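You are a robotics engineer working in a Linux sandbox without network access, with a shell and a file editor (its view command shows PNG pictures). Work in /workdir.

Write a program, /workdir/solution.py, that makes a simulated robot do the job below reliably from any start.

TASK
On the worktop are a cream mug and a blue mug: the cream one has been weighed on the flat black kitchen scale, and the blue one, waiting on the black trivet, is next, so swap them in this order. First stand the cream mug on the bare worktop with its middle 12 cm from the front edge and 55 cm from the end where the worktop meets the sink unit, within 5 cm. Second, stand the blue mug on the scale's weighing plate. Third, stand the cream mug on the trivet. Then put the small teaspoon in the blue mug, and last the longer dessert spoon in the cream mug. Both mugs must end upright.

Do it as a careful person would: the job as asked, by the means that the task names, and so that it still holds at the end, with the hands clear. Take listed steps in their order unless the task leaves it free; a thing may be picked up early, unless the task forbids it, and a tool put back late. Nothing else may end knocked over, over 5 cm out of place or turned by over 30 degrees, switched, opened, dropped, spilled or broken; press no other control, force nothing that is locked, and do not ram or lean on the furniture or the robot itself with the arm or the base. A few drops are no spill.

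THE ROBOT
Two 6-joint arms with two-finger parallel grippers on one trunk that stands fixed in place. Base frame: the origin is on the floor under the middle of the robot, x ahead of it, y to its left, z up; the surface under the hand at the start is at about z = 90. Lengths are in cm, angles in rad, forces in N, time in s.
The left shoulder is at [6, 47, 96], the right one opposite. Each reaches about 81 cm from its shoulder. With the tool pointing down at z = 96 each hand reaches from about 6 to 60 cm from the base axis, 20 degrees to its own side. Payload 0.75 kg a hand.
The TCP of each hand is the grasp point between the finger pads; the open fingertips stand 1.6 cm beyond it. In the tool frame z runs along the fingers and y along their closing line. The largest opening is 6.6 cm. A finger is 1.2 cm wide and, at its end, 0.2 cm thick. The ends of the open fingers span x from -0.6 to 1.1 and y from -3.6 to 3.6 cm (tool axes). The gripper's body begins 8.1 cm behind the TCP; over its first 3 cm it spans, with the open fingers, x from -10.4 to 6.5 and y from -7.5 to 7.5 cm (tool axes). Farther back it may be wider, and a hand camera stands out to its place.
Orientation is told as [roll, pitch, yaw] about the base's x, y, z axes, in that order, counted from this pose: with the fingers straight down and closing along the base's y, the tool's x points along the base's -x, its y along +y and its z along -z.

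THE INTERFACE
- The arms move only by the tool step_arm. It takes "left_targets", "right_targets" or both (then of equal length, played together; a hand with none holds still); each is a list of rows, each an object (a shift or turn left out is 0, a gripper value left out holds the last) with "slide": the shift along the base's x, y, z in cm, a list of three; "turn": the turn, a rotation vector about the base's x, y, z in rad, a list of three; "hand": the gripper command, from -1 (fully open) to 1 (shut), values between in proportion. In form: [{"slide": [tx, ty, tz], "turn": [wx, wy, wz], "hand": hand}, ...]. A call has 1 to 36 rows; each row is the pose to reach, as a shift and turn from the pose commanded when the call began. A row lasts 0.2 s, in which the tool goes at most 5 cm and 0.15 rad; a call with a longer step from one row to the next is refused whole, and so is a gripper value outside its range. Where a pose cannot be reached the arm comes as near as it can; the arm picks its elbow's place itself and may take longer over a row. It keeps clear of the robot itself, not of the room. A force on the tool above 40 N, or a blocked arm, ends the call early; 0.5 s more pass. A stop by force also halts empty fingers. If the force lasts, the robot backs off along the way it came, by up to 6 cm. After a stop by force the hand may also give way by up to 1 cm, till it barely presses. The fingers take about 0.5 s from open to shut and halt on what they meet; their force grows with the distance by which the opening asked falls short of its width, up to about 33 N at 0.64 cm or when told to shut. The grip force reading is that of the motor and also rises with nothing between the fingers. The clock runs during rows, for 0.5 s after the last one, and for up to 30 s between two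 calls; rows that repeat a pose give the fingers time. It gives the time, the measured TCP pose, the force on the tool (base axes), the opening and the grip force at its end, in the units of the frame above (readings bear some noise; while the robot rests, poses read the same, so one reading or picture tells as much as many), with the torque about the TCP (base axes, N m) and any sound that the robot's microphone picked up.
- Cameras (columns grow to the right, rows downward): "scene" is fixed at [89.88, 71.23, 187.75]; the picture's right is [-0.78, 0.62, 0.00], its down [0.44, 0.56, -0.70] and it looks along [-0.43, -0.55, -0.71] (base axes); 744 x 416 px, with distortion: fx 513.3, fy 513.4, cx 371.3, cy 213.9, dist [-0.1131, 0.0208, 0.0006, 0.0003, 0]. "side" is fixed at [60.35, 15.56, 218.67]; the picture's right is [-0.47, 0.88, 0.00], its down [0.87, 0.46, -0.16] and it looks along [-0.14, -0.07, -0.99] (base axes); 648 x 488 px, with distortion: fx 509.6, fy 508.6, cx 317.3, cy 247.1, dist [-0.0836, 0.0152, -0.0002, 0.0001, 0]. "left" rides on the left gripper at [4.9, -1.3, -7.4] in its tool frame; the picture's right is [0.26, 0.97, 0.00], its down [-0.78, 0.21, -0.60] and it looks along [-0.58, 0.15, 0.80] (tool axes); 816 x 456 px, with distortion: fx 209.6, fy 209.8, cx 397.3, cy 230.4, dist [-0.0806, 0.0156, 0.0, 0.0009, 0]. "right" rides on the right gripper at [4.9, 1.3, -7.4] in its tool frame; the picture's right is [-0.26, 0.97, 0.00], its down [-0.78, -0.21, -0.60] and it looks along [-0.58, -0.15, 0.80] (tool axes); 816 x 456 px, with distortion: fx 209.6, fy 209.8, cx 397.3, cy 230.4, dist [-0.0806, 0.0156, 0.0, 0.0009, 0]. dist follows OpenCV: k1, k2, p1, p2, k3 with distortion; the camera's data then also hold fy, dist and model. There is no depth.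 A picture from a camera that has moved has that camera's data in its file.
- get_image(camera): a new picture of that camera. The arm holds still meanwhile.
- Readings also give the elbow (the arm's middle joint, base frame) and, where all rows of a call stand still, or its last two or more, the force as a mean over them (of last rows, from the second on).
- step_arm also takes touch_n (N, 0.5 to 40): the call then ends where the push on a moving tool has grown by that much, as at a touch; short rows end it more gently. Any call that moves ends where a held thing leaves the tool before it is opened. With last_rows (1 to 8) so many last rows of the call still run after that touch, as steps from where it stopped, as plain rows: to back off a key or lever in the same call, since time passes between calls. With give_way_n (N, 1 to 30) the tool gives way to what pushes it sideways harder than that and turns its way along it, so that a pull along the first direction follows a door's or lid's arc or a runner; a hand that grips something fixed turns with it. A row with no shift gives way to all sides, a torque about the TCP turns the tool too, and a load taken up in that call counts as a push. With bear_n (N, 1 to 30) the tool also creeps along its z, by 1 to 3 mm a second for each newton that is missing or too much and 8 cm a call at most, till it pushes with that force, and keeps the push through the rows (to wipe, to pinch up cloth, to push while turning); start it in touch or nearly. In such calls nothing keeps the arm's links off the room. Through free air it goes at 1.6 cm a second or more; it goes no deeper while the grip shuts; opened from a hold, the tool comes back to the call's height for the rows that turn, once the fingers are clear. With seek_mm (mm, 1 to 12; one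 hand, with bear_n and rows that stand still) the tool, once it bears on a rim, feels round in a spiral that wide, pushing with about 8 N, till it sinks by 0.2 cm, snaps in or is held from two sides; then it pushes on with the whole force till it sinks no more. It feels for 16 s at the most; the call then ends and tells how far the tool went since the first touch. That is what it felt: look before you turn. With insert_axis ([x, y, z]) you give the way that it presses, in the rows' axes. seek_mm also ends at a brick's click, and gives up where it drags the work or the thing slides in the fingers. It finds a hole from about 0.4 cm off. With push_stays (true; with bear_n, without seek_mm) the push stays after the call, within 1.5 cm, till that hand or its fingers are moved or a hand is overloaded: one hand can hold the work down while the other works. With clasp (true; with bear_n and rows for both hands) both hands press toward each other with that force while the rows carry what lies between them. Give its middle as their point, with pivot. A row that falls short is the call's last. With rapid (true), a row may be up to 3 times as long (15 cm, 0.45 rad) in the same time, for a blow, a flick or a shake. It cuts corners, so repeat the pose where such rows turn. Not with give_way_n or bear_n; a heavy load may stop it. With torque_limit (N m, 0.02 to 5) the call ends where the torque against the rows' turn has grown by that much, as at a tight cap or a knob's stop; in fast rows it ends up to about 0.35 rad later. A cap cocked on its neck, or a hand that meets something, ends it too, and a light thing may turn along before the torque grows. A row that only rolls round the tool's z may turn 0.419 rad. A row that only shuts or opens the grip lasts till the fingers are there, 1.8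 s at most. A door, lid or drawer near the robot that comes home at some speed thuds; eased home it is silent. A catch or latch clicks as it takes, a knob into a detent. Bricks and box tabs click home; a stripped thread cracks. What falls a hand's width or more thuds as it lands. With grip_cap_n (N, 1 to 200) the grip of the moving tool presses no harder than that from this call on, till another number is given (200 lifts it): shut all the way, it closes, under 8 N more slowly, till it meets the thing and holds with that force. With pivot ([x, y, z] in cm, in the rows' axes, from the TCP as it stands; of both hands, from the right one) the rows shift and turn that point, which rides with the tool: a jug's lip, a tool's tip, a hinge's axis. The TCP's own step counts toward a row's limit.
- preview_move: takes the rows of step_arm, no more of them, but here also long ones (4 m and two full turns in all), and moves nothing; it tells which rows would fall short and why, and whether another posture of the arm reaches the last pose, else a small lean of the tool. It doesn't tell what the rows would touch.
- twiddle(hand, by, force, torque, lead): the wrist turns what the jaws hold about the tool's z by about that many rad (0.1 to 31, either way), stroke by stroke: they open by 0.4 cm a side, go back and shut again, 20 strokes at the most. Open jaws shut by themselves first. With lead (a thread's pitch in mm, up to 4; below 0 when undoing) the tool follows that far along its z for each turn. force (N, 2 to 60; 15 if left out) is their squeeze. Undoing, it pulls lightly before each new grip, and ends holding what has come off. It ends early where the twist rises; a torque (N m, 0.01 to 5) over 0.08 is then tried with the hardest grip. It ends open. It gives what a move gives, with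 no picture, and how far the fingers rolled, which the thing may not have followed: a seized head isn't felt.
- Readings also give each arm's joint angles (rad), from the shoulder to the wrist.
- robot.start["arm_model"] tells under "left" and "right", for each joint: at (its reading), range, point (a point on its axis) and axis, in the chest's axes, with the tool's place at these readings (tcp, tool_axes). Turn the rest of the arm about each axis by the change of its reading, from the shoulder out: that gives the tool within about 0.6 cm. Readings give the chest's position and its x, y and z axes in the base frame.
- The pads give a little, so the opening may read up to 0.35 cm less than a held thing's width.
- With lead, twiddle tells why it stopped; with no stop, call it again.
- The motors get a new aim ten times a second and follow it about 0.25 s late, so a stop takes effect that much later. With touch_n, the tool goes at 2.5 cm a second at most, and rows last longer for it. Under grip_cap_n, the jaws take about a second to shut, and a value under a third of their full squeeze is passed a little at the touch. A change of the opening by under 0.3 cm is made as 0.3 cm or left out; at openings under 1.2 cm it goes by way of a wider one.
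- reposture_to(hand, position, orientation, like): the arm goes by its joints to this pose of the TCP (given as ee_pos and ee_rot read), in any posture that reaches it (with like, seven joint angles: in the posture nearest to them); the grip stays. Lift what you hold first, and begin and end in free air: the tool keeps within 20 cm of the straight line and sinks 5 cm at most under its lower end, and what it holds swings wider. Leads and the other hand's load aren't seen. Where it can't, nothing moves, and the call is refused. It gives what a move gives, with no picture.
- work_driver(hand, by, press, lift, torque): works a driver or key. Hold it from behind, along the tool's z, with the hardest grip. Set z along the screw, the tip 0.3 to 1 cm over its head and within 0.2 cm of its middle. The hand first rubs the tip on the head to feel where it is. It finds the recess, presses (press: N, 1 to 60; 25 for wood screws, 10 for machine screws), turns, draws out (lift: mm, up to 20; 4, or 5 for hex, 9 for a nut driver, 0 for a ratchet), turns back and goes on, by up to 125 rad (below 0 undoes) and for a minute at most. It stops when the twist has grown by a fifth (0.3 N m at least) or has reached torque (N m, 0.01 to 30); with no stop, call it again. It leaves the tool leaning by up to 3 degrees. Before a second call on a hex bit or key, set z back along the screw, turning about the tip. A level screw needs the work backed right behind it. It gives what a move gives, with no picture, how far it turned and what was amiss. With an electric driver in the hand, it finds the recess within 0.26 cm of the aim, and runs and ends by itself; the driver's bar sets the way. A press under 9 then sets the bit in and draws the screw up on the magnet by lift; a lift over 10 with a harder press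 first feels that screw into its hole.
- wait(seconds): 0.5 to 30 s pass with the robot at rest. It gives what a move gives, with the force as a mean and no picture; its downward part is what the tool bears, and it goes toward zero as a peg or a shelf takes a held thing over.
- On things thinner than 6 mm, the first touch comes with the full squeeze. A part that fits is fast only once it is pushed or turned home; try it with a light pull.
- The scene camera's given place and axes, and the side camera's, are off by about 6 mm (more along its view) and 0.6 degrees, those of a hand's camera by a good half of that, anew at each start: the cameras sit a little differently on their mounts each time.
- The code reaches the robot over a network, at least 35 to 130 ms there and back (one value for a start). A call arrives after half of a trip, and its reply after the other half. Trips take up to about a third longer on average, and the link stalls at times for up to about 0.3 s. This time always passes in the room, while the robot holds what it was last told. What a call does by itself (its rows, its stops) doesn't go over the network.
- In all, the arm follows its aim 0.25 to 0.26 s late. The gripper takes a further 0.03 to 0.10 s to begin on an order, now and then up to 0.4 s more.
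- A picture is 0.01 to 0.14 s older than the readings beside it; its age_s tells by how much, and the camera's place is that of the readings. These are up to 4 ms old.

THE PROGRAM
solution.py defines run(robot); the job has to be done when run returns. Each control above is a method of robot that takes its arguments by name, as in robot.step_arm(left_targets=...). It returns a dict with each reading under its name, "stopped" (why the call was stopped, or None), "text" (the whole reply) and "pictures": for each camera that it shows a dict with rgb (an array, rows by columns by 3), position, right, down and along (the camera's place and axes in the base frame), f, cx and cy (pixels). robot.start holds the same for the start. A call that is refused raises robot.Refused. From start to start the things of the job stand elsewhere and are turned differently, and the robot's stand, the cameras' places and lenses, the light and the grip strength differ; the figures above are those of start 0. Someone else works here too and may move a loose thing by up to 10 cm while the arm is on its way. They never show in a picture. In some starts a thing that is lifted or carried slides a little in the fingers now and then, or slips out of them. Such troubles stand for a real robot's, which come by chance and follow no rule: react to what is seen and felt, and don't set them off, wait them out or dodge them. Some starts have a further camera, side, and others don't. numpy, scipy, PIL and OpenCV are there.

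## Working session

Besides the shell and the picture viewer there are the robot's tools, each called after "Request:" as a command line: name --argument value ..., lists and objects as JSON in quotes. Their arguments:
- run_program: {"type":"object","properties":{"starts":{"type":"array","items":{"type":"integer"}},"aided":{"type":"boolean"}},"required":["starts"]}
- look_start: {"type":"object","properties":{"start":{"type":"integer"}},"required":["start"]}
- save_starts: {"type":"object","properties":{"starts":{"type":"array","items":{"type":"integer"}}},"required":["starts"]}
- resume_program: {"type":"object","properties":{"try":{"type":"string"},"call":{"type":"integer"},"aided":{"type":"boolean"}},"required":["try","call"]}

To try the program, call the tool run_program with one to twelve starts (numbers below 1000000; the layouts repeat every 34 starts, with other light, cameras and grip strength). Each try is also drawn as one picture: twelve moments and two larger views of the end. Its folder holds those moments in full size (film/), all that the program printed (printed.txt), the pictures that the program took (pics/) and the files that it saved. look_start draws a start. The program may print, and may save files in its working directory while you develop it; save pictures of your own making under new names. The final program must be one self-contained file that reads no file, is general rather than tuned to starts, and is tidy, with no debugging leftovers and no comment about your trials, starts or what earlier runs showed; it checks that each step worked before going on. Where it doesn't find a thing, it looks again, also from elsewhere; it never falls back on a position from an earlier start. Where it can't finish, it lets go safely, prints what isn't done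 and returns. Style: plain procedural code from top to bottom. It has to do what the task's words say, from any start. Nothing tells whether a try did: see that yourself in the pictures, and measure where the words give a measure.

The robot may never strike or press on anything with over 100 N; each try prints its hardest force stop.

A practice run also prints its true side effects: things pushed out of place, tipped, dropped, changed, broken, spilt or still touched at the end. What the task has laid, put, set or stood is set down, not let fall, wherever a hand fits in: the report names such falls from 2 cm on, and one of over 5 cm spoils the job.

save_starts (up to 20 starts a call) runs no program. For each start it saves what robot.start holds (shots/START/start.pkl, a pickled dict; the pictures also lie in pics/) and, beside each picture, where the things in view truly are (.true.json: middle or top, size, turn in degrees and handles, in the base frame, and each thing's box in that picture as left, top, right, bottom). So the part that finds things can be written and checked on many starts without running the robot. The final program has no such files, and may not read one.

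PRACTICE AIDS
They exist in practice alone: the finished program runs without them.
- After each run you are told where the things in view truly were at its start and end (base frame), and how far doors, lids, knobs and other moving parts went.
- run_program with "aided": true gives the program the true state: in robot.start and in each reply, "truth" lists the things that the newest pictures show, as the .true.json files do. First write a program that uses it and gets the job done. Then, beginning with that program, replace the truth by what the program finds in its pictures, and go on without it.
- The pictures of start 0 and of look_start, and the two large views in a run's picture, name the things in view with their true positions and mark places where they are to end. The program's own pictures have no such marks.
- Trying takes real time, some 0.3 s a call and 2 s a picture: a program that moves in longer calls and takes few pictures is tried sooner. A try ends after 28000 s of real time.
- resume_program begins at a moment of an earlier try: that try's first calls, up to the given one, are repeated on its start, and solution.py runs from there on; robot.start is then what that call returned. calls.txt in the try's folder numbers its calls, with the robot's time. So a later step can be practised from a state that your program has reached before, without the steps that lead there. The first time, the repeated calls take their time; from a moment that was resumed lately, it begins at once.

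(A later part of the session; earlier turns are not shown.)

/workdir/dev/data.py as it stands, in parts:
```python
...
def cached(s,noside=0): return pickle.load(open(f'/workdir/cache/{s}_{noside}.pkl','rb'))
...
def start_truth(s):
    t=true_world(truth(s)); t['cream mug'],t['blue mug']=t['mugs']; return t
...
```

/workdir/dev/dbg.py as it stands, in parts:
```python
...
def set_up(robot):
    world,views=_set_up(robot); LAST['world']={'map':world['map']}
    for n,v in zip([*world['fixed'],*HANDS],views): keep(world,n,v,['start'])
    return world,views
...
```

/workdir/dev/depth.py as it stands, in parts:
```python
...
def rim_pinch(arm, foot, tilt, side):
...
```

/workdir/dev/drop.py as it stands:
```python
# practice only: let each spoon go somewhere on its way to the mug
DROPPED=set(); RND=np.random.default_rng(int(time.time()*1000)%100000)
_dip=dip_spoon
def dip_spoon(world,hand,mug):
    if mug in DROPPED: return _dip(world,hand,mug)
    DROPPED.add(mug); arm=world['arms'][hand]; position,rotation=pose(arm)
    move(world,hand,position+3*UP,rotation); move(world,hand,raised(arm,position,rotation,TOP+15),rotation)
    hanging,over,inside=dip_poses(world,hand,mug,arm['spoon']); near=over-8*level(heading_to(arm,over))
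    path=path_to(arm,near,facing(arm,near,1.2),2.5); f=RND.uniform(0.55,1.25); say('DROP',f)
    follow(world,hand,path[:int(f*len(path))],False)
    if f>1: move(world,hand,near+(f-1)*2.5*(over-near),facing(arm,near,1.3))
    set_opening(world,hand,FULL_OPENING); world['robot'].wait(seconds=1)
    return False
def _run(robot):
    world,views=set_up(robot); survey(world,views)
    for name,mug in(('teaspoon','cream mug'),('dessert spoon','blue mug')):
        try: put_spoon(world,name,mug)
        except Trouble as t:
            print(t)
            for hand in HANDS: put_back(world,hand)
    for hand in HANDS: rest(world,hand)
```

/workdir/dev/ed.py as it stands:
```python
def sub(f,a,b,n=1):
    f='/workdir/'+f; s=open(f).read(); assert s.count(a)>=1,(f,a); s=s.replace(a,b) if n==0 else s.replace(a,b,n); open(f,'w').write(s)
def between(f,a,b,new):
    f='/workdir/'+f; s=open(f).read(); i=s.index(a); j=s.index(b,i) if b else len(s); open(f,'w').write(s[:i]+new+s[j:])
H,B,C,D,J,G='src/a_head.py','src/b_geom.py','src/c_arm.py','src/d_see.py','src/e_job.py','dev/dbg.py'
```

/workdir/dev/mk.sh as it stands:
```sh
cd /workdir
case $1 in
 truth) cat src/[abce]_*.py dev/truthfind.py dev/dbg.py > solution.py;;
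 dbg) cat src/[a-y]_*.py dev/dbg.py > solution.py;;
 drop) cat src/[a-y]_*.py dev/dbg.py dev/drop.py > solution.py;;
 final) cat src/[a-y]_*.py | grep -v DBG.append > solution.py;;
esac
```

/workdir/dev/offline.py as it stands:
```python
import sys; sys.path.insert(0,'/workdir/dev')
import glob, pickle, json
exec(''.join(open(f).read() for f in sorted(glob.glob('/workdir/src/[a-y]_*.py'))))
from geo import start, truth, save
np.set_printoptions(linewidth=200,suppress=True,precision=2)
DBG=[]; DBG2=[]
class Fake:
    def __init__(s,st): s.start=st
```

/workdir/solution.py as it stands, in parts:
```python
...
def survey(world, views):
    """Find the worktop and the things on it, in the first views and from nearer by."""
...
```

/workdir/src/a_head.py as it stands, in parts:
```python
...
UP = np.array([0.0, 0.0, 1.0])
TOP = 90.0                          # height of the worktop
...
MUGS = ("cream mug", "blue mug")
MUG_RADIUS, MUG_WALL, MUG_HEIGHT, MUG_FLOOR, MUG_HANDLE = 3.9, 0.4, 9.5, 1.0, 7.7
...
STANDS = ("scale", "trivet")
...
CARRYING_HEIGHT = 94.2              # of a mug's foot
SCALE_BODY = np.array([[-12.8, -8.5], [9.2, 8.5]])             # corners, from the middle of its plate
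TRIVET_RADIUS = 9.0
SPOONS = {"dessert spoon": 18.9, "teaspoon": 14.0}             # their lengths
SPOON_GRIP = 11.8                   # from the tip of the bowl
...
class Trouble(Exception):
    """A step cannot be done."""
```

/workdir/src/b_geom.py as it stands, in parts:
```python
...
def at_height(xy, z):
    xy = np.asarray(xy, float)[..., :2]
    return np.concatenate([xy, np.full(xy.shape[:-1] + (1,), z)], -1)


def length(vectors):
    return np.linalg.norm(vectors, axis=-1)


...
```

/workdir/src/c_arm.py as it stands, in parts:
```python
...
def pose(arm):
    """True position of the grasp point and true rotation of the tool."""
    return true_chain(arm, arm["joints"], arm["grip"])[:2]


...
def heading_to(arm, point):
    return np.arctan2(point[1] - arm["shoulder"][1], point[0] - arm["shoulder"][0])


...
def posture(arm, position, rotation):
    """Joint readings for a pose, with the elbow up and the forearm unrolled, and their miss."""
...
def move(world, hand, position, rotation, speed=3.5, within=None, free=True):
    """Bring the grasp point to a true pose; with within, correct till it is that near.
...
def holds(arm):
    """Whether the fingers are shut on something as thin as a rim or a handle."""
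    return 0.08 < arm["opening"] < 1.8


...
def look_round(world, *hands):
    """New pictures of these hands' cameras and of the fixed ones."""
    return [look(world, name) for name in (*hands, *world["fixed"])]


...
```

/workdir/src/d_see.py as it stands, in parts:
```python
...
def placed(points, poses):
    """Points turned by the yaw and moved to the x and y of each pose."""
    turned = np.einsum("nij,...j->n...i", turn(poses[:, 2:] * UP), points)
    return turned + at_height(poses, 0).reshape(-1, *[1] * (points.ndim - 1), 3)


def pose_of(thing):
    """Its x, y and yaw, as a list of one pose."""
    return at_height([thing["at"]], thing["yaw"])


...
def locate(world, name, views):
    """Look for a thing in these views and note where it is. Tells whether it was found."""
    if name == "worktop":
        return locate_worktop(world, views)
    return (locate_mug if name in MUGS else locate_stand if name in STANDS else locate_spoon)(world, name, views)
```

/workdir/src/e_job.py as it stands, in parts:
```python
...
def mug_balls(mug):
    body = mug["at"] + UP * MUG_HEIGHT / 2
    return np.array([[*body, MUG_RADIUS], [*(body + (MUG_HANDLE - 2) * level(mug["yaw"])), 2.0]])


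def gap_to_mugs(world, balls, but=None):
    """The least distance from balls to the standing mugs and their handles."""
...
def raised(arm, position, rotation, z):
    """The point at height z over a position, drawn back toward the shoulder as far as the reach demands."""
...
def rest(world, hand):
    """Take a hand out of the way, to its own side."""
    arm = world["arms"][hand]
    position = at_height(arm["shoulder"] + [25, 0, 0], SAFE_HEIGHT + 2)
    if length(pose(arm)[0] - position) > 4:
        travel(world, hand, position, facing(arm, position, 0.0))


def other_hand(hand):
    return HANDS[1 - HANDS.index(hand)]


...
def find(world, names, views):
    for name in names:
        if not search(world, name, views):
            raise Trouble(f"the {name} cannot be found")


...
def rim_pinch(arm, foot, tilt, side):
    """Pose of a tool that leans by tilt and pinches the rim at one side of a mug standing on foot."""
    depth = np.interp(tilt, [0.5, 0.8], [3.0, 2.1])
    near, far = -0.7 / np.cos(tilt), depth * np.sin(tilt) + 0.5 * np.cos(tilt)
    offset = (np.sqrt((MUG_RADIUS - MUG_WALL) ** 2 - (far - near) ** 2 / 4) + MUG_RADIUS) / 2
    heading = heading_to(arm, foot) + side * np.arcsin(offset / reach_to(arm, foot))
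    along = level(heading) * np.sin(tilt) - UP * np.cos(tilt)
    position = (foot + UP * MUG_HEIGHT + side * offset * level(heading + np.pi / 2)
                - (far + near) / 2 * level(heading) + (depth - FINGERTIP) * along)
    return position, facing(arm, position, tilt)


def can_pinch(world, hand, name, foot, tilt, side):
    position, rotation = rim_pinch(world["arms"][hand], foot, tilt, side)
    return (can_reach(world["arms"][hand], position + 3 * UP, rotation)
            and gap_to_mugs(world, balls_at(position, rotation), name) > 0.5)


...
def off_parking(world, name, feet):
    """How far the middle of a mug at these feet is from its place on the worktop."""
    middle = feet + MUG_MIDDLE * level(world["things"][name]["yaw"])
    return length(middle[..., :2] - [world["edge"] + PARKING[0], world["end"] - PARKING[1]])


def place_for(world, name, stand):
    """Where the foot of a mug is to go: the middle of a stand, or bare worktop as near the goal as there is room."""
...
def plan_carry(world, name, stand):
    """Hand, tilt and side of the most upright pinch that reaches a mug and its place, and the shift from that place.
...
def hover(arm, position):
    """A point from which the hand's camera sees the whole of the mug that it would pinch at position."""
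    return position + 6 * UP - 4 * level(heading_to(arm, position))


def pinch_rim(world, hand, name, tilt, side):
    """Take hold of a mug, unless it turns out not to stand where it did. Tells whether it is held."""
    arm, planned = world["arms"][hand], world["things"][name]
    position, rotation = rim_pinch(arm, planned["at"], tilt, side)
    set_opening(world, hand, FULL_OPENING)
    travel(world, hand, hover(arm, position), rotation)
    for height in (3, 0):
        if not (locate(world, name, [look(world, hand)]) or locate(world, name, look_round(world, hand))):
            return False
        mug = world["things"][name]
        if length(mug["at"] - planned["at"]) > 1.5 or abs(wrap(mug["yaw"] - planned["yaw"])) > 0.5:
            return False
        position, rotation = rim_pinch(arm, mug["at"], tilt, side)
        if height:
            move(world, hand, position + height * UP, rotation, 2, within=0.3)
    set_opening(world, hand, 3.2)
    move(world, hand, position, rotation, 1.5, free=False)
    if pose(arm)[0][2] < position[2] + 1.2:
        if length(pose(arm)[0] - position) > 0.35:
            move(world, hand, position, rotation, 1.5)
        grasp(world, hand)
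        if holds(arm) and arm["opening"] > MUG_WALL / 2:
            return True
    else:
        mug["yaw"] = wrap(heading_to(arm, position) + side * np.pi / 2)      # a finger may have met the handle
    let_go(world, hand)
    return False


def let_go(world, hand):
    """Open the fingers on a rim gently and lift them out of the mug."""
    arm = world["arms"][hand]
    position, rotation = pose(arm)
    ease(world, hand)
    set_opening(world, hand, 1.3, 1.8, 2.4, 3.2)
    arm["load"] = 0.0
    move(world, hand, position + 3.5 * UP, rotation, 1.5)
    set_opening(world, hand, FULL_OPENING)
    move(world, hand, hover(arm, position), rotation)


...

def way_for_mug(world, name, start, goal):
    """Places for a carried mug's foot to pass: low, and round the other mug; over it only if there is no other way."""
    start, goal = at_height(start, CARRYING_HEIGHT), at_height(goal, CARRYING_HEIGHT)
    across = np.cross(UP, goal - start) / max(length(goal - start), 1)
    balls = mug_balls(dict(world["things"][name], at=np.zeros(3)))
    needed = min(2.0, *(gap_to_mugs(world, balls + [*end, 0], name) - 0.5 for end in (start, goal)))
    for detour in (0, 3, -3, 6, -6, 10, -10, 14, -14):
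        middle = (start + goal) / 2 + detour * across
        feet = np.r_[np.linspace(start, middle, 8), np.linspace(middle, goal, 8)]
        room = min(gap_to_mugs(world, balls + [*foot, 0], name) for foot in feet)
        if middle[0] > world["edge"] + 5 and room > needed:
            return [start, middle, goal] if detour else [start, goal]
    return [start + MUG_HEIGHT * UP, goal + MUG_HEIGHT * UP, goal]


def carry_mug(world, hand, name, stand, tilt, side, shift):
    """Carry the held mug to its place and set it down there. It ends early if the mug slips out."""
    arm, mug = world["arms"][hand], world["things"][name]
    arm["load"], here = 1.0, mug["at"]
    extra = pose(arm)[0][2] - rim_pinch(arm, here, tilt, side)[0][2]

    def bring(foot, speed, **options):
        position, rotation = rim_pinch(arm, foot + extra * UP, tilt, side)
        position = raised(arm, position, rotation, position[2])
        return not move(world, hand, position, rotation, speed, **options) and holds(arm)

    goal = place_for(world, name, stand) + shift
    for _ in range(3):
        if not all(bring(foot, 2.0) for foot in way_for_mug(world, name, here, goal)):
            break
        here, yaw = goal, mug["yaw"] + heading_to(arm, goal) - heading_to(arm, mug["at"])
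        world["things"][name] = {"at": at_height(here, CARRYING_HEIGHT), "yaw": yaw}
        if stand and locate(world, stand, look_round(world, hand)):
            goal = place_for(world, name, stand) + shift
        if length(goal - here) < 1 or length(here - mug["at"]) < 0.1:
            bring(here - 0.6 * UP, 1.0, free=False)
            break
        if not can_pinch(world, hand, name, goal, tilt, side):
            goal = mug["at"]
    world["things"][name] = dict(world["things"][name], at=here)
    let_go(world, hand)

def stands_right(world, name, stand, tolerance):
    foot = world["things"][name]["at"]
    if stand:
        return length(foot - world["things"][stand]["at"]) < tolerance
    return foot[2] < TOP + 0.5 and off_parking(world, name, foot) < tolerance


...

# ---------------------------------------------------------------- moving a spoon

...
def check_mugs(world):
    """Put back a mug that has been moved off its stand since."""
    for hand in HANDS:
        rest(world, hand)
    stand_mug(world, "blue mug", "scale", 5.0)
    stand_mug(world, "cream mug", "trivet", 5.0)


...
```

```bash
cd /workdir/dev; python - <<'E'
from ed import *
sub(H,'''TRIVET_RADIUS = 9.0
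''','''TARE_BUTTON = np.array([-10.4, -5.5, 0.0])
TRIVET_RADIUS = 9.0
''')
sub(J,'''    """Pose of a tool that leans by tilt and pinches the rim at one side of a mug standing on foot."""
    depth = np.interp(tilt, [0.5, 0.8], [3.0, 2.1])
''','''    """Pose of a tool that leans by tilt and pinches the rim at one side of a mug standing on foot.

    The fingers go as deep as the curve of the wall lets them lie flat on it.
    """
    depth = np.interp(tilt, [0.3, 0.55, 0.8], [4.6, 3.0, 2.1])
''')
sub(J,'''    return position + 6 * UP - 4 * level''','''    return position + 7 * UP - 4 * level''')
sub(J,'''    for height in (3, 0):
''','''    for hovering in (True, False):
''')
sub(J,'''        if height:
            move(world, hand, position + height * UP, rotation, 2, within=0.3)
''','''        if hovering:
            move(world, hand, at_height(position, mug["at"][2] + MUG_HEIGHT + 2), rotation, 2, within=0.3)
''')
sub(J,'''position + 3.5 * UP, rotation, 1.5)''','''position + 4.5 * UP, rotation, 1.5)''')
between(J,'def way_for_mug','def stands_right','''def way_for_mug(world, name, start, goal):
    """Places for a carried mug's foot to pass: round the other mug and the tare button, or if need be over them."""
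    start, goal = at_height(start, CARRYING_HEIGHT), at_height(goal, CARRYING_HEIGHT)
    across = np.cross(UP, goal - start) / max(length(goal - start), 1)
    balls = mug_balls(dict(world["things"][name], at=np.zeros(3)))
    button = placed(TARE_BUTTON, pose_of(world["things"]["scale"]))[0]

    def room(foot):
        return min(gap_to_mugs(world, balls + [*foot, 0], name), length((foot - button)[:2]) - MUG_RADIUS)

    needed = min(2.0, room(start) - 0.5, room(goal) - 0.5)
    for detour in (0, 3, -3, 6, -6, 10, -10, 14, -14):
        middle = (start + goal) / 2 + detour * across
        feet = np.r_[np.linspace(start, middle, 8), np.linspace(middle, goal, 8)]
        if middle[0] > world["edge"] + 5 and min(map(room, feet)) > needed:
            return [middle, goal] if detour else [goal]
    return [start + MUG_HEIGHT * UP, goal + MUG_HEIGHT * UP, goal]


def carry_mug(world, hand, name, stand, tilt, side, shift, leeway):
    """Carry the held mug to its place and set it down there. It ends early if the mug slips out.

    If the opening changes by more than leeway in the lift, the mug has slid in the fingers and is set down again.
    """
    arm, mug = world["arms"][hand], world["things"][name]
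    arm["load"], here, opening = 1.0, mug["at"], arm["opening"]
    extra = pose(arm)[0][2] - rim_pinch(arm, here, tilt, side)[0][2]

    def bring(foot, speed, **options):
        position, rotation = rim_pinch(arm, foot + extra * UP, tilt, side)
        position = raised(arm, position, rotation, position[2])
        return not move(world, hand, position, rotation, speed, **options) and holds(arm)

    lifted = bring(at_height(here, CARRYING_HEIGHT), 2.0)
    goal = place_for(world, name, stand) + shift if abs(arm["opening"] - opening) < leeway else here
    for _ in range(3):
        if not (lifted and all(bring(foot, 2.0) for foot in way_for_mug(world, name, here, goal))):
            break
        here, yaw = goal, mug["yaw"] + heading_to(arm, goal) - heading_to(arm, mug["at"])
        world["things"][name] = {"at": at_height(here, CARRYING_HEIGHT), "yaw": yaw}
        if stand and locate(world, stand, look_round(world, hand)):
            goal = place_for(world, name, stand) + shift
        if length(goal - here) < 1 or length(here - mug["at"]) < 0.1:
            bring(here - 0.6 * UP, 1.0, free=False)
            break
        if not can_pinch(world, hand, name, goal, tilt, side):
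            goal = mug["at"]
    world["things"][name] = dict(world["things"][name], at=here)
    let_go(world, hand)


''')
between(J,'def stands_right','# ---------------------------------------------------------------- moving a spoon','''def stands_right(world, name, stand, leeway):
    foot = world["things"][name]["at"]
    if stand:
        return np.abs(foot - world["things"][stand]["at"]).max() < 3.0 + leeway
    return foot[2] < TOP + 0.5 and off_parking(world, name, foot) < 4.2 + leeway


def stand_mug(world, name, stand, leeway=0.0):
    """See to it that a mug stands on the scale or the trivet, or with no stand at its place on the worktop."""
    hands = []
    for attempt in range(8):
        find(world, [*STANDS, *MUGS], look_round(world, *hands))
        if stands_right(world, name, stand, leeway):
            return
        hand, tilt, side, shift = plan_carry(world, name, stand)
        rest(world, other_hand(hand))
        if pinch_rim(world, hand, name, tilt, side):
            give = np.interp(tilt, [0.55, 0.85], [0.08, 0.36]) + 0.04 * attempt
            carry_mug(world, hand, name, stand, tilt, side, shift, give)
        hands = [hand]
    raise Trouble(f"the {name} does not get to its place")


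''')
sub(J,'''    If the opening changes by more than leeway in the lift''','''    If the opening changes by more than give in the lift''')
sub(J,'shift, leeway):\n    """Carry','shift, give):\n    """Carry')
sub(J,'abs(arm["opening"] - opening) < leeway','abs(arm["opening"] - opening) < give')
sub(J,'"scale", 5.0)','"scale", 1.2)'); sub(J,'"trivet", 5.0)','"trivet", 1.5)')
E
cat > t_way.py <<'E'
from data import *
for s in range(34):
    w,V=cached(s); T=start_truth(s); w['edge'],w['end']=T['edge'],T['end']; w['things']={n:dict(T[n]) for n in (*STANDS,*MUGS,*SPOONS)}; th=w['things']; out=[]
    for name,stand in(('cream mug',None),('blue mug','scale'),('cream mug','trivet')):
        hand,tilt,side,shift=plan_carry(w,name,stand); G=place_for(w,name,stand)+shift; arm=w['arms'][hand]; S=th[name]['at']
        way=way_for_mug(w,name,S,G); det=length((way[0]-(S+G)/2)[:2]) if len(way)==2 else 0
        miss=max(posture(arm,*rim_pinch(arm,f,tilt,side))[1] for f in [at_height(S,CARRYING_HEIGHT)]+way)
        out.append('%s%2.0f n%d det %2.0f miss %.1f'%(hand[0],np.degrees(tilt),len(way),det,miss))
        th[name]=dict(at=G,yaw=th[name]['yaw']+heading_to(arm,G)-heading_to(arm,S))
    print(s,' | '.join(out))
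E
python t_way.py
```

```text
0 l16 n2 det  6 miss 0.0 | l49 n1 det  0 miss 0.0 | r22 n2 det  3 miss 0.0
1 l22 n2 det  3 miss 0.0 | r43 n1 det  0 miss 0.0 | r16 n2 det  6 miss 0.0
2 r46 n2 det 14 miss 0.0 | r40 n1 det  0 miss 0.0 | r16 n1 det  0 miss 0.0
3 l37 n2 det 14 miss 0.1 | r46 n1 det  0 miss 0.0 | r22 n1 det  0 miss 0.0
4 l19 n2 det 14 miss 0.1 | r49 n1 det  0 miss 0.0 | r22 n1 det  0 miss 0.0
5 l25 n2 det 14 miss 0.0 | r49 n2 det 10 miss 3.2 | r34 n1 det  0 miss 0.0
6 r19 n2 det  6 miss 0.0 | r19 n1 det  0 miss 0.0 | r16 n2 det  3 miss 0.0
7 r34 n2 det  3 miss 0.0 | r34 n1 det  0 miss 0.0 | r16 n2 det  6 miss 0.0
8 r49 n2 det  6 miss 0.0 | r43 n1 det  0 miss 0.0 | r22 n2 det  6 miss 0.0
9 l16 n2 det 14 miss 0.2 | r49 n1 det  0 miss 0.0 | r22 n1 det  0 miss 0.0
10 l19 n2 det  3 miss 0.0 | r46 n1 det  0 miss 0.0 | r16 n2 det  6 miss 0.3
11 l16 n2 det  6 miss 0.0 | r49 n1 det  0 miss 0.0 | r19 n2 det  6 miss 0.0
12 r46 n2 det  6 miss 0.0 | r40 n1 det  0 miss 0.0 | r22 n2 det  6 miss 0.0
13 r19 n2 det  6 miss 0.0 | r19 n1 det  0 miss 0.0 | r16 n2 det  3 miss 0.0
14 l25 n2 det  3 miss 0.0 | r43 n1 det  0 miss 0.0 | r16 n2 det 10 miss 0.4
15 l25 n2 det  3 miss 0.0 | r34 n1 det  0 miss 0.0 | r37 n2 det 14 miss 6.5
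16 l16 n2 det  6 miss 0.0 | r49 n1 det  0 miss 0.0 | r22 n2 det  6 miss 0.0
17 l19 n2 det  6 miss 0.0 | r46 n1 det  0 miss 0.0 | r16 n2 det  6 miss 0.0
18 l16 n2 det  6 miss 0.0 | r49 n1 det  0 miss 0.0 | r22 n2 det  6 miss 0.0
19 l16 n2 det 14 miss 0.3 | r46 n1 det  0 miss 0.0 | r16 n1 det  0 miss 0.0
20 l28 n2 det  3 miss 0.0 | r55 n1 det  0 miss 0.0 | r34 n2 det 10 miss 0.1
21 l31 n2 det 14 miss 0.2 | r40 n1 det  0 miss 0.0 | r16 n1 det  0 miss 0.0
22 r40 n2 det  3 miss 0.0 | r37 n1 det  0 miss 0.0 | r16 n2 det  6 miss 0.0
23 l16 n2 det 14 miss 0.2 | r46 n1 det  0 miss 0.0 | r19 n1 det  0 miss 0.0
24 l34 n2 det 14 miss 0.0 | r52 n1 det  0 miss 0.0 | r28 n1 det  0 miss 0.0
25 l22 n2 det 14 miss 0.0 | r49 n1 det  0 miss 0.0 | r19 n1 det  0 miss 0.0
26 l16 n2 det  6 miss 0.0 | r49 n1 det  0 miss 0.0 | r22 n2 det  3 miss 0.0
27 l25 n2 det  3 miss 0.0 | r40 n1 det  0 miss 0.0 | r16 n2 det 10 miss 0.1
28 l34 n2 det  6 miss 0.0 | r37 n1 det  0 miss 0.0 | r16 n2 det  3 miss 0.0
29 l22 n2 det  3 miss 0.0 | r43 n1 det  0 miss 0.0 | r16 n2 det 10 miss 0.2
30 r40 n2 det  6 miss 0.0 | r37 n1 det  0 miss 0.0 | r16 n2 det  3 miss 0.0
31 r31 n2 det  3 miss 0.0 | r28 n1 det  0 miss 0.0 | r16 n2 det  6 miss 0.0
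32 l28 n2 det  3 miss 0.0 | r34 n1 det  0 miss 0.0 | r37 n2 det 14 miss 6.2
33 r25 n2 det  6 miss 0.0 | r22 n1 det  0 miss 0.0 | r16 n2 det  6 miss 0.0
```

```bash
cd /workdir; cat > dev/button.py <<'E'
# practice only: does a mug's weight work the tare button?
def _run(robot):
    world,views=set_up(robot); survey(world,views); name='cream mug'
    hand,tilt,side,shift=plan_carry(world,name,None); arm=world['arms'][hand]; rest(world,other_hand(hand))
    assert pinch_rim(world,hand,name,tilt,side)
    arm['load']=1.0; foot=world['things']['scale']['at']+TARE_BUTTON+[2.0,1.0,0]
    for f in (world['things'][name]['at']+2.4*UP,foot+2.4*UP,foot+0.8*UP): move(world,hand,*rim_pinch(arm,f,tilt,side),2.0,within=0.3)
    let_go(world,hand); rest(world,hand)
E
cat src/[a-y]_*.py dev/dbg.py dev/button.py > solution.py
```

```text
(no output)
```

Request:
run_program --starts '[163]' --aided true

```text
start 163: the program ran to its end; ended at 54 s after 28 calls; force stops 0; side effects: none; picture: runs/028_start163/film.png
truly, at the start (base frame, cm): mug middle [49.8, 3.9, 96.5], turned -90.0 degrees; clear worktop end top [55.0, 24.0, 90.0], turned -90.0 degrees; mug middle [50.0, -14.1, 96.5], turned -90.0 degrees; kitchen scale pan top [49.8, 5.7, 91.8], turned -90.0 degrees; trivet top [50.0, -12.3, 91.8], turned -90.0 degrees; teaspoon middle [33.2, 20.0, 90.7], turned -19.0 degrees; spoon middle [32.1, -27.0, 90.9], turned 70.0 degrees; new carbon filter middle [63.0, -55.0, 90.3], its own corners [[45.1, -29.0, 90.4], [45.2, -81.2, 90.4], [80.9, -81.2, 90.4], [81.0, -28.9, 90.4]], 100% lying open; top drawer unit drawer middle [45.7, -57.7, 77.8], slid to 0.0 (shut 0.0, open 47.5); new grease filter middle [63.0, -55.0, 90.1], its own corners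 [[45.1, -29.0, 90.1], [45.2, -81.2, 90.1], [80.9, -81.2, 90.1], [80.9, -28.9, 90.1]], 100% lying open
truly, at the end (base frame, cm): mug middle [41.6, -0.6, 96.6], turned -97.0 degrees; clear worktop end top [55.0, 24.0, 90.0], turned -90.0 degrees; mug middle [50.0, -14.1, 96.5], turned -90.0 degrees; kitchen scale pan top [49.8, 5.7, 91.8], turned -90.0 degrees; trivet top [50.0, -12.3, 91.8], turned -90.0 degrees; teaspoon middle [33.2, 20.0, 90.7], turned -19.0 degrees; spoon middle [32.1, -27.0, 90.9], turned 70.0 degrees; new carbon filter middle [63.0, -55.0, 90.3], its own corners [[45.1, -29.0, 90.4], [45.2, -81.2, 90.4], [80.9, -81.2, 90.4], [81.0, -28.9, 90.4]], 100% lying open; new grease filter middle [63.0, -55.0, 90.1], its own corners [[45.1, -29.0, 90.1], [45.2, -81.2, 90.1], [80.9, -81.2, 90.1], [80.9, -28.9, 90.1]], 100% lying open; top drawer unit drawer middle [45.7, -57.7, 77.8], slid to 0.0 (shut 0.0, open 47.5)
truly, parts that move: top drawer unit drawer slides from 0 (shut) to 475 (open) mm: 0 at the start, 0 to 0 on the way, 0 at the end; kitchen scale tare button slides from 0 (shut) to 2 (open) mm: -0 at the start, -0 to 1.4 on the way, 1.4 at the end
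```

```bash
cd /workdir/dev; python - <<'E'
from ed import *
between(J,'def way_for_mug','def carry_mug','''def way_for_mug(world, name, start, goal):
    """Places for a carried mug's foot to pass: round the other mug, or over it if there is no other way.

    A short detour is also worth keeping off the tare button, on which a mug that slips would land.
    """
    start, goal = at_height(start, CARRYING_HEIGHT), at_height(goal, CARRYING_HEIGHT)
    across = np.cross(UP, goal - start) / max(length(goal - start), 1)
    balls = mug_balls(dict(world["things"][name], at=np.zeros(3)))
    button = placed(TARE_BUTTON, pose_of(world["things"]["scale"]))
    needed = min(2.0, *(gap_to_mugs(world, balls + [*end, 0], name) - 0.5 for end in (start, goal)))
    ways = [(np.inf, [start + MUG_HEIGHT * UP, goal + MUG_HEIGHT * UP, goal])]
    for detour in np.arange(-14, 15, 2):
        middle = (start + goal) / 2 + detour * across
        feet = np.r_[np.linspace(start, middle, 8), np.linspace(middle, goal, 8)]
        room = min(gap_to_mugs(world, balls + [*foot, 0], name) for foot in feet)
        overlap = max(MUG_RADIUS + 0.6 - length((feet - button)[:, :2]).min(), 0)
        if middle[0] > world["edge"] + 5 and room > needed:
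            ways.append((abs(detour) + 2 * overlap, [middle, goal] if detour else [goal]))
    return min(ways, key=lambda way: way[0])[1]


''')
E
python t_way.py
```

```text
0 l16 n2 det  2 miss 0.0 | l49 n1 det  0 miss 0.0 | r22 n1 det  0 miss 0.0
1 l22 n1 det  0 miss 0.0 | r43 n1 det  0 miss 0.0 | r16 n2 det  2 miss 0.0
2 r46 n1 det  0 miss 0.0 | r40 n1 det  0 miss 0.0 | r16 n1 det  0 miss 0.0
3 l37 n1 det  0 miss 0.1 | r46 n1 det  0 miss 0.0 | r22 n1 det  0 miss 0.0
4 l19 n1 det  0 miss 0.1 | r49 n1 det  0 miss 0.0 | r22 n1 det  0 miss 0.0
5 l25 n2 det  2 miss 0.0 | r49 n2 det  6 miss 0.9 | r34 n1 det  0 miss 0.0
6 r19 n2 det  2 miss 0.0 | r19 n1 det  0 miss 0.0 | r16 n1 det  0 miss 0.0
7 r34 n1 det  0 miss 0.0 | r34 n1 det  0 miss 0.0 | r16 n2 det  2 miss 0.0
8 r49 n2 det  2 miss 0.0 | r43 n1 det  0 miss 0.0 | r22 n1 det  0 miss 0.0
9 l16 n1 det  0 miss 0.2 | r49 n1 det  0 miss 0.0 | r22 n1 det  0 miss 0.0
10 l19 n1 det  0 miss 0.0 | r46 n1 det  0 miss 0.0 | r16 n2 det  2 miss 0.3
11 l16 n2 det  2 miss 0.0 | r49 n1 det  0 miss 0.0 | r19 n2 det  2 miss 0.0
12 r46 n1 det  0 miss 0.0 | r40 n1 det  0 miss 0.0 | r22 n2 det  2 miss 0.0
13 r19 n2 det  2 miss 0.0 | r19 n1 det  0 miss 0.0 | r16 n1 det  0 miss 0.0
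14 l25 n1 det  0 miss 0.0 | r43 n1 det  0 miss 0.0 | r16 n2 det  4 miss 0.4
15 l25 n1 det  0 miss 0.0 | r34 n1 det  0 miss 0.0 | r37 n1 det  0 miss 0.2
16 l16 n2 det  2 miss 0.0 | r49 n1 det  0 miss 0.0 | r22 n2 det  2 miss 0.0
17 l19 n2 det  2 miss 0.0 | r46 n1 det  0 miss 0.0 | r16 n2 det  2 miss 0.0
18 l16 n2 det  2 miss 0.0 | r49 n1 det  0 miss 0.0 | r22 n2 det  2 miss 0.0
19 l16 n2 det  2 miss 0.6 | r46 n1 det  0 miss 0.0 | r16 n1 det  0 miss 0.0
20 l28 n1 det  0 miss 0.0 | r55 n1 det  0 miss 0.0 | r34 n2 det  4 miss 0.1
21 l31 n2 det  2 miss 0.5 | r40 n1 det  0 miss 0.0 | r16 n1 det  0 miss 0.0
22 r40 n1 det  0 miss 0.0 | r37 n1 det  0 miss 0.0 | r16 n2 det  2 miss 0.0
23 l16 n1 det  0 miss 0.2 | r46 n1 det  0 miss 0.0 | r19 n1 det  0 miss 0.0
24 l34 n2 det  2 miss 0.0 | r52 n1 det  0 miss 0.0 | r28 n1 det  0 miss 0.0
25 l22 n2 det  2 miss 0.4 | r49 n1 det  0 miss 0.0 | r19 n1 det  0 miss 0.0
26 l16 n2 det  2 miss 0.0 | r49 n1 det  0 miss 0.0 | r22 n2 det  2 miss 0.0
27 l25 n1 det  0 miss 0.0 | r40 n1 det  0 miss 0.0 | r16 n2 det  4 miss 0.1
28 l34 n2 det  2 miss 0.0 | r37 n1 det  0 miss 0.0 | r16 n1 det  0 miss 0.0
29 l22 n1 det  0 miss 0.0 | r43 n1 det  0 miss 0.0 | r16 n2 det  4 miss 0.2
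30 r40 n2 det  2 miss 0.0 | r37 n1 det  0 miss 0.0 | r16 n1 det  0 miss 0.0
31 r31 n1 det  0 miss 0.0 | r28 n1 det  0 miss 0.0 | r16 n2 det  2 miss 0.0
32 l28 n1 det  0 miss 0.0 | r34 n1 det  0 miss 0.0 | r37 n1 det  0 miss 0.1
33 r25 n2 det  2 miss 0.0 | r22 n1 det  0 miss 0.0 | r16 n1 det  0 miss 0.0
```

```bash
cd /workdir/dev; python - <<'E'
from ed import *
sub(H,'''TARE_BUTTON = np.array([-10.4, -5.5, 0.0])
''','')
between(J,'def way_for_mug','def carry_mug','''def way_for_mug(world, name, start, goal):
    """Places for a carried mug's foot to pass: low, and round the other mug; over it only if there is no other way."""
    start, goal = at_height(start, CARRYING_HEIGHT), at_height(goal, CARRYING_HEIGHT)
    across = np.cross(UP, goal - start) / max(length(goal - start), 1)
    balls = mug_balls(dict(world["things"][name], at=np.zeros(3)))
    needed = min(2.0, *(gap_to_mugs(world, balls + [*end, 0], name) - 0.5 for end in (start, goal)))
    for detour in (0, 3, -3, 6, -6, 10, -10, 14, -14):
        middle = (start + goal) / 2 + detour * across
        feet = np.r_[np.linspace(start, middle, 8), np.linspace(middle, goal, 8)]
        room = min(gap_to_mugs(world, balls + [*foot, 0], name) for foot in feet)
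        if middle[0] > world["edge"] + 5 and room > needed:
            return [middle, goal] if detour else [goal]
    return [start + MUG_HEIGHT * UP, goal + MUG_HEIGHT * UP, goal]


''')
E
cd ..; sh dev/mk.sh dbg; cat dev/sum.sh; cat dev/st.py
```

```text
cd /workdir
for d in runs/$1_*; do echo "## $d"; grep "STOP\|REACH\|MISS\|BAD\|MOVED [3-9]\|MOVED [0-9][0-9]\|pinch.* False\|dip_spoon.*False\|shows.*False\|SOUND" $d/log.txt | cut -c1-${2:-130} | head -${3:-10}; done
from data import *
import re
print('run   park axis/box | blue axis/box | cream axis/box | plans')
for run in [r for r in aided_runs() if r>=sys.argv[1]]:
    d=pickle.load(open(f'/workdir/runs/{run}/calls.pkl','rb')); T={}; park=None
    for l in d['looks']:
        if not l['truth']: continue
        T.update(match_truth(l))
        c=T.get('cream mug')
        if park is None and c is not None and 'edge' in T and abs(c['at'][2]-90)<0.3 and l['things'] and 'pinch_rim' in l['where'] and 'carry_mug' not in l['where']:
            g=np.array([T['edge']+12,T['end']-55]); park=[length(c['at'][:2]-g),length((c['at']+1.85*level(c['yaw']))[:2]-g)]
    o=[]
    for m,s in zip(MUGS[::-1],STANDS): c=T[m]; o+=[length((c['at']-T[s]['at'])[:2]),length((c['at']+1.85*level(c['yaw'])-T[s]['at'])[:2])]
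    L=open(f'/workdir/runs/{run}/log.txt').read()
    P=re.findall(r"plan_carry (\w)\w+ mug.*?\('(\w)\w+', \(([\d.]+)\), (-?1), \(\[(.*?)\]",L)
    print(run[9:].ljust(4),np.round(park or [],1),np.round(o,1),' '.join(f"{a}{b}{np.degrees(float(t)):.0f}{'+' if s=='1' else '-'}{length(np.array(v.split(','),float)):.1f}" for a,b,t,s,v in P))
```

Request:
run_program --starts '[153,156,16,33,134,31]' --aided true

```text
start 153: the program ran to its end; ended at 311 s after 201 calls; force stops 0; side effects: none; picture: runs/029_start153/film.png
truly, at the start (base frame, cm): mug middle [49.8, 7.5, 96.5], turned -90.0 degrees; clear worktop end top [55.0, 24.0, 90.0], turned -90.0 degrees; mug middle [50.0, -10.5, 96.5], turned -90.0 degrees; kitchen scale pan top [49.8, 9.3, 91.8], turned -90.0 degrees; trivet top [50.0, -8.7, 91.8], turned -90.0 degrees; teaspoon middle [34.4, 27.0, 90.7], turned 14.0 degrees; spoon middle [29.0, -25.4, 90.9], turned -37.0 degrees; new carbon filter middle [63.0, -55.0, 90.3], its own corners [[45.1, -29.0, 90.4], [45.2, -81.2, 90.4], [80.9, -81.2, 90.4], [81.0, -28.9, 90.4]], 100% lying open; top drawer unit drawer middle [45.7, -57.7, 77.8], slid to 0.0 (shut 0.0, open 47.5); new grease filter middle [63.0, -55.0, 90.1], its own corners [[45.1, -29.0, 90.1], [45.2, -81.2, 90.1], [80.9, -81.2, 90.1], [80.9, -28.9, 90.1]], 100% lying open
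truly, at the end (base frame, cm): mug middle [49.7, -10.0, 96.5], turned -105.0 degrees; clear worktop end top [55.0, 24.0, 90.0], turned -90.0 degrees; mug middle [49.2, 5.7, 96.5], turned -77.0 degrees; kitchen scale pan top [49.8, 9.3, 91.8], turned -90.0 degrees; trivet top [50.0, -8.7, 91.8], turned -90.0 degrees; teaspoon middle [51.0, 5.5, 99.3], turned 133.0 degrees; spoon middle [52.5, -6.9, 100.1], turned -141.0 degrees; new carbon filter middle [63.0, -55.0, 90.3], its own corners [[45.1, -29.0, 90.4], [45.2, -81.2, 90.4], [80.9, -81.2, 90.4], [81.0, -28.9, 90.4]], 100% lying open; new grease filter middle [63.0, -55.0, 90.1], its own corners [[45.1, -29.0, 90.1], [45.2, -81.2, 90.1], [80.9, -81.2, 90.1], [80.9, -28.9, 90.1]], 100% lying open; top drawer unit drawer middle [45.7, -57.7, 77.8], slid to 0.0 (shut 0.0, open 47.5)
truly, parts that move: top drawer unit drawer slides from 0 (shut) to 475 (open) mm: 0 at the start, 0 to 0 on the way, 0 at the end; kitchen scale tare button slides from 0 (shut) to 2 (open) mm: -0 at the start, -0 to -0 on the way, -0 at the end

start 156: the program ran to its end; ended at 350 s after 220 calls; force stops 0; side effects: none; picture: runs/029_start156/film.png
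truly, at the start (base frame, cm): mug middle [54.8, 8.4, 96.5], turned -90.0 degrees; clear worktop end top [60.0, 29.0, 90.0], turned -90.0 degrees; mug middle [55.0, -9.6, 96.5], turned -90.0 degrees; kitchen scale pan top [54.8, 10.2, 91.8], turned -90.0 degrees; trivet top [55.0, -7.8, 91.8], turned -90.0 degrees; teaspoon middle [35.7, 29.8, 90.7], turned 156.0 degrees; spoon middle [33.7, -25.2, 90.9], turned 59.0 degrees; top drawer unit drawer middle [50.7, -52.7, 77.8], slid to 0.0 (shut 0.0, open 47.5)
truly, at the end (base frame, cm): mug middle [55.1, -8.4, 96.5], turned -118.0 degrees; clear worktop end top [60.0, 29.0, 90.0], turned -90.0 degrees; mug middle [57.1, 8.7, 96.5], turned -34.0 degrees; kitchen scale pan top [54.8, 10.2, 91.8], turned -90.0 degrees; trivet top [55.0, -7.8, 91.8], turned -90.0 degrees; teaspoon middle [57.6, 8.3, 99.0], turned 139.0 degrees; spoon middle [58.2, -5.3, 100.1], turned -140.0 degrees; top drawer unit drawer middle [50.7, -52.7, 77.8], slid to 0.0 (shut 0.0, open 47.5); new carbon filter middle [68.0, -50.0, 90.3], its own corners [[50.1, -24.0, 90.4], [50.2, -76.2, 90.4], [85.9, -76.2, 90.4], [86.0, -23.9, 90.4]], 100% lying open; new grease filter middle [68.0, -50.0, 90.1], its own corners [[50.1, -24.0, 90.1], [50.2, -76.2, 90.1], [85.9, -76.2, 90.1], [85.9, -23.9, 90.1]], 100% lying open
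truly, parts that move: top drawer unit drawer slides from 0 (shut) to 475 (open) mm: 0 at the start, 0 to 0 on the way, 0 at the end; kitchen scale tare button slides from 0 (shut) to 2 (open) mm: -0 at the start, -0 to -0 on the way, -0 at the end

start 16: the program ran to its end; ended at 301 s after 177 calls; force stops 0; side effects: none; picture: runs/029_start16/film.png
truly, at the start (base frame, cm): mug middle [49.8, 8.1, 96.5], turned -90.0 degrees; clear worktop end top [55.0, 24.0, 90.0], turned -90.0 degrees; mug middle [50.0, -9.9, 96.5], turned -90.0 degrees; kitchen scale pan top [49.8, 9.9, 91.8], turned -90.0 degrees; trivet top [50.0, -8.1, 91.8], turned -90.0 degrees; teaspoon middle [38.1, 27.0, 90.7], turned -163.0 degrees; spoon middle [33.2, -31.1, 90.9], turned -169.0 degrees; new carbon filter middle [63.0, -55.0, 90.3], its own corners [[45.1, -29.0, 90.4], [45.2, -81.2, 90.4], [80.9, -81.2, 90.4], [81.0, -28.9, 90.4]], 100% lying open; top drawer unit drawer middle [45.7, -57.7, 77.8], slid to 0.0 (shut 0.0, open 47.5); new grease filter middle [63.0, -55.0, 90.1], its own corners [[45.1, -29.0, 90.1], [45.2, -81.2, 90.1], [80.9, -81.2, 90.1], [80.9, -28.9, 90.1]], 100% lying open
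truly, at the end (base frame, cm): mug middle [50.8, -8.0, 96.5], turned -80.0 degrees; clear worktop end top [55.0, 24.0, 90.0], turned -90.0 degrees; mug middle [48.5, 7.5, 96.5], turned -72.0 degrees; kitchen scale pan top [49.8, 9.9, 91.8], turned -90.0 degrees; trivet top [50.0, -8.1, 91.8], turned -90.0 degrees; teaspoon middle [30.2, 22.1, 90.7], turned -160.0 degrees; spoon middle [33.2, -31.1, 90.9], turned -169.0 degrees; new carbon filter middle [63.0, -55.0, 90.3], its own corners [[45.1, -29.0, 90.4], [45.2, -81.2, 90.4], [80.9, -81.2, 90.4], [81.0, -28.9, 90.4]], 100% lying open; new grease filter middle [63.0, -55.0, 90.1], its own corners [[45.1, -29.0, 90.1], [45.2, -81.2, 90.1], [80.9, -81.2, 90.1], [80.9, -28.9, 90.1]], 100% lying open; top drawer unit drawer middle [45.7, -57.7, 77.8], slid to 0.0 (shut 0.0, open 47.5)
truly, parts that move: top drawer unit drawer slides from 0 (shut) to 475 (open) mm: 0 at the start, 0 to 0 on the way, 0 at the end; kitchen scale tare button slides from 0 (shut) to 2 (open) mm: -0 at the start, -0 to -0 on the way, -0 at the end
Not done, as the teaspoon cannot be found: putting the teaspoon in the blue mug; putting the dessert spoon in the cream mug; checking that the mugs still stand right

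start 33: the program ran to its end; ended at 262 s after 152 calls; force stops 1, the hardest at 40 N; side effects: none; picture: runs/029_start33/film.png
truly, at the start (base frame, cm): mug middle [49.8, -7.5, 96.5], turned -90.0 degrees; clear worktop end top [55.0, 9.0, 90.0], turned -90.0 degrees; mug middle [50.0, -25.5, 96.5], turned -90.0 degrees; kitchen scale pan top [49.8, -5.7, 91.8], turned -90.0 degrees; trivet top [50.0, -23.7, 91.8], turned -90.0 degrees; teaspoon middle [29.3, 13.0, 90.7], turned -35.0 degrees; spoon middle [25.4, -43.5, 90.9], turned -92.0 degrees; kitchen scale tare button middle [39.4, -11.2, 91.9], slid to -0.0 (shut 0.0, open 0.2); trivet middle [50.0, -23.7, 90.9], turned -90.0 degrees; kitchen scale middle [48.0, -5.7, 90.9], turned -90.0 degrees
truly, at the end (base frame, cm): mug middle [50.8, -25.1, 96.5], turned -86.0 degrees; clear worktop end top [55.0, 9.0, 90.0], turned -90.0 degrees; mug middle [50.9, -6.9, 96.5], turned -70.0 degrees; kitchen scale pan top [49.8, -5.7, 91.8], turned -90.0 degrees; trivet top [50.0, -23.7, 91.8], turned -90.0 degrees; teaspoon middle [52.2, -6.9, 99.1], turned 130.0 degrees; spoon middle [53.1, -22.1, 100.1], turned -149.0 degrees; trivet middle [50.0, -23.7, 90.9], turned -90.0 degrees; kitchen scale tare button middle [39.4, -11.2, 91.9], slid to -0.0 (shut 0.0, open 0.2)
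truly, parts that move: kitchen scale tare button slides from 0 (shut) to 2 (open) mm: -0 at the start, -0 to -0 on the way, -0 at the end; top drawer unit drawer slides from 0 (shut) to 475 (open) mm: 0 at the start, 0 to 0 on the way, 0 at the end

start 134: the program ran to its end; ended at 307 s after 182 calls; force stops 0; side effects: none; picture: runs/029_start134/film.png
truly, at the start (base frame, cm): mug middle [54.8, 8.8, 96.5], turned -90.0 degrees; clear worktop end top [60.0, 29.0, 90.0], turned -90.0 degrees; mug middle [55.0, -9.2, 96.5], turned -90.0 degrees; kitchen scale pan top [54.8, 10.6, 91.8], turned -90.0 degrees; trivet top [55.0, -7.4, 91.8], turned -90.0 degrees; teaspoon middle [37.6, 25.4, 90.7], turned -167.0 degrees; spoon middle [35.7, -29.4, 90.9], turned -106.0 degrees; top drawer unit drawer middle [50.7, -52.7, 77.8], slid to 0.0 (shut 0.0, open 47.5)
truly, at the end (base frame, cm): mug middle [55.2, -8.7, 96.5], turned -115.0 degrees; clear worktop end top [60.0, 29.0, 90.0], turned -90.0 degrees; mug middle [56.9, 9.0, 96.5], turned -35.0 degrees; kitchen scale pan top [54.8, 10.6, 91.8], turned -90.0 degrees; trivet top [55.0, -7.4, 91.8], turned -90.0 degrees; teaspoon middle [57.1, 8.3, 99.1], turned 142.0 degrees; spoon middle [58.2, -5.4, 100.1], turned -140.0 degrees; top drawer unit drawer middle [50.7, -52.7, 77.8], slid to 0.0 (shut 0.0, open 47.5); new carbon filter middle [68.0, -50.0, 90.3], its own corners [[50.1, -24.0, 90.4], [50.2, -76.2, 90.4], [85.9, -76.2, 90.4], [86.0, -23.9, 90.4]], 100% lying open; new grease filter middle [68.0, -50.0, 90.1], its own corners [[50.1, -24.0, 90.1], [50.2, -76.2, 90.1], [85.9, -76.2, 90.1], [85.9, -23.9, 90.1]], 100% lying open
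truly, parts that move: top drawer unit drawer slides from 0 (shut) to 475 (open) mm: 0 at the start, 0 to 0 on the way, 0 at the end; kitchen scale tare button slides from 0 (shut) to 2 (open) mm: -0 at the start, -0 to -0 on the way, -0 at the end

start 31: the program ran to its end; ended at 309 s after 176 calls; force stops 0; side effects: none; picture: runs/029_start31/film.png
truly, at the start (base frame, cm): mug middle [49.8, -4.8, 96.5], turned -90.0 degrees; clear worktop end top [55.0, 14.0, 90.0], turned -90.0 degrees; mug middle [50.0, -22.8, 96.5], turned -90.0 degrees; kitchen scale pan top [49.8, -3.0, 91.8], turned -90.0 degrees; trivet top [50.0, -21.0, 91.8], turned -90.0 degrees; teaspoon middle [26.5, 11.5, 90.7], turned 110.0 degrees; spoon middle [27.6, -23.6, 90.9], turned 89.0 degrees; kitchen scale tare button middle [39.4, -8.5, 91.9], slid to -0.0 (shut 0.0, open 0.2); trivet middle [50.0, -21.0, 90.9], turned -90.0 degrees; kitchen scale middle [48.0, -3.0, 90.9], turned -90.0 degrees
truly, at the end (base frame, cm): mug middle [50.2, -22.3, 96.5], turned -94.0 degrees; clear worktop end top [55.0, 14.0, 90.0], turned -90.0 degrees; mug middle [50.4, -4.6, 96.5], turned -75.0 degrees; kitchen scale pan top [49.8, -3.0, 91.8], turned -90.0 degrees; trivet top [50.0, -21.0, 91.8], turned -90.0 degrees; teaspoon middle [52.0, -4.3, 99.1], turned 156.0 degrees; spoon middle [52.7, -19.1, 100.0], turned -154.0 degrees; trivet middle [50.0, -21.0, 90.9], turned -90.0 degrees
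truly, parts that move: kitchen scale tare button slides from 0 (shut) to 2 (open) mm: -0 at the start, -0 to -0 on the way, -0 at the end
```

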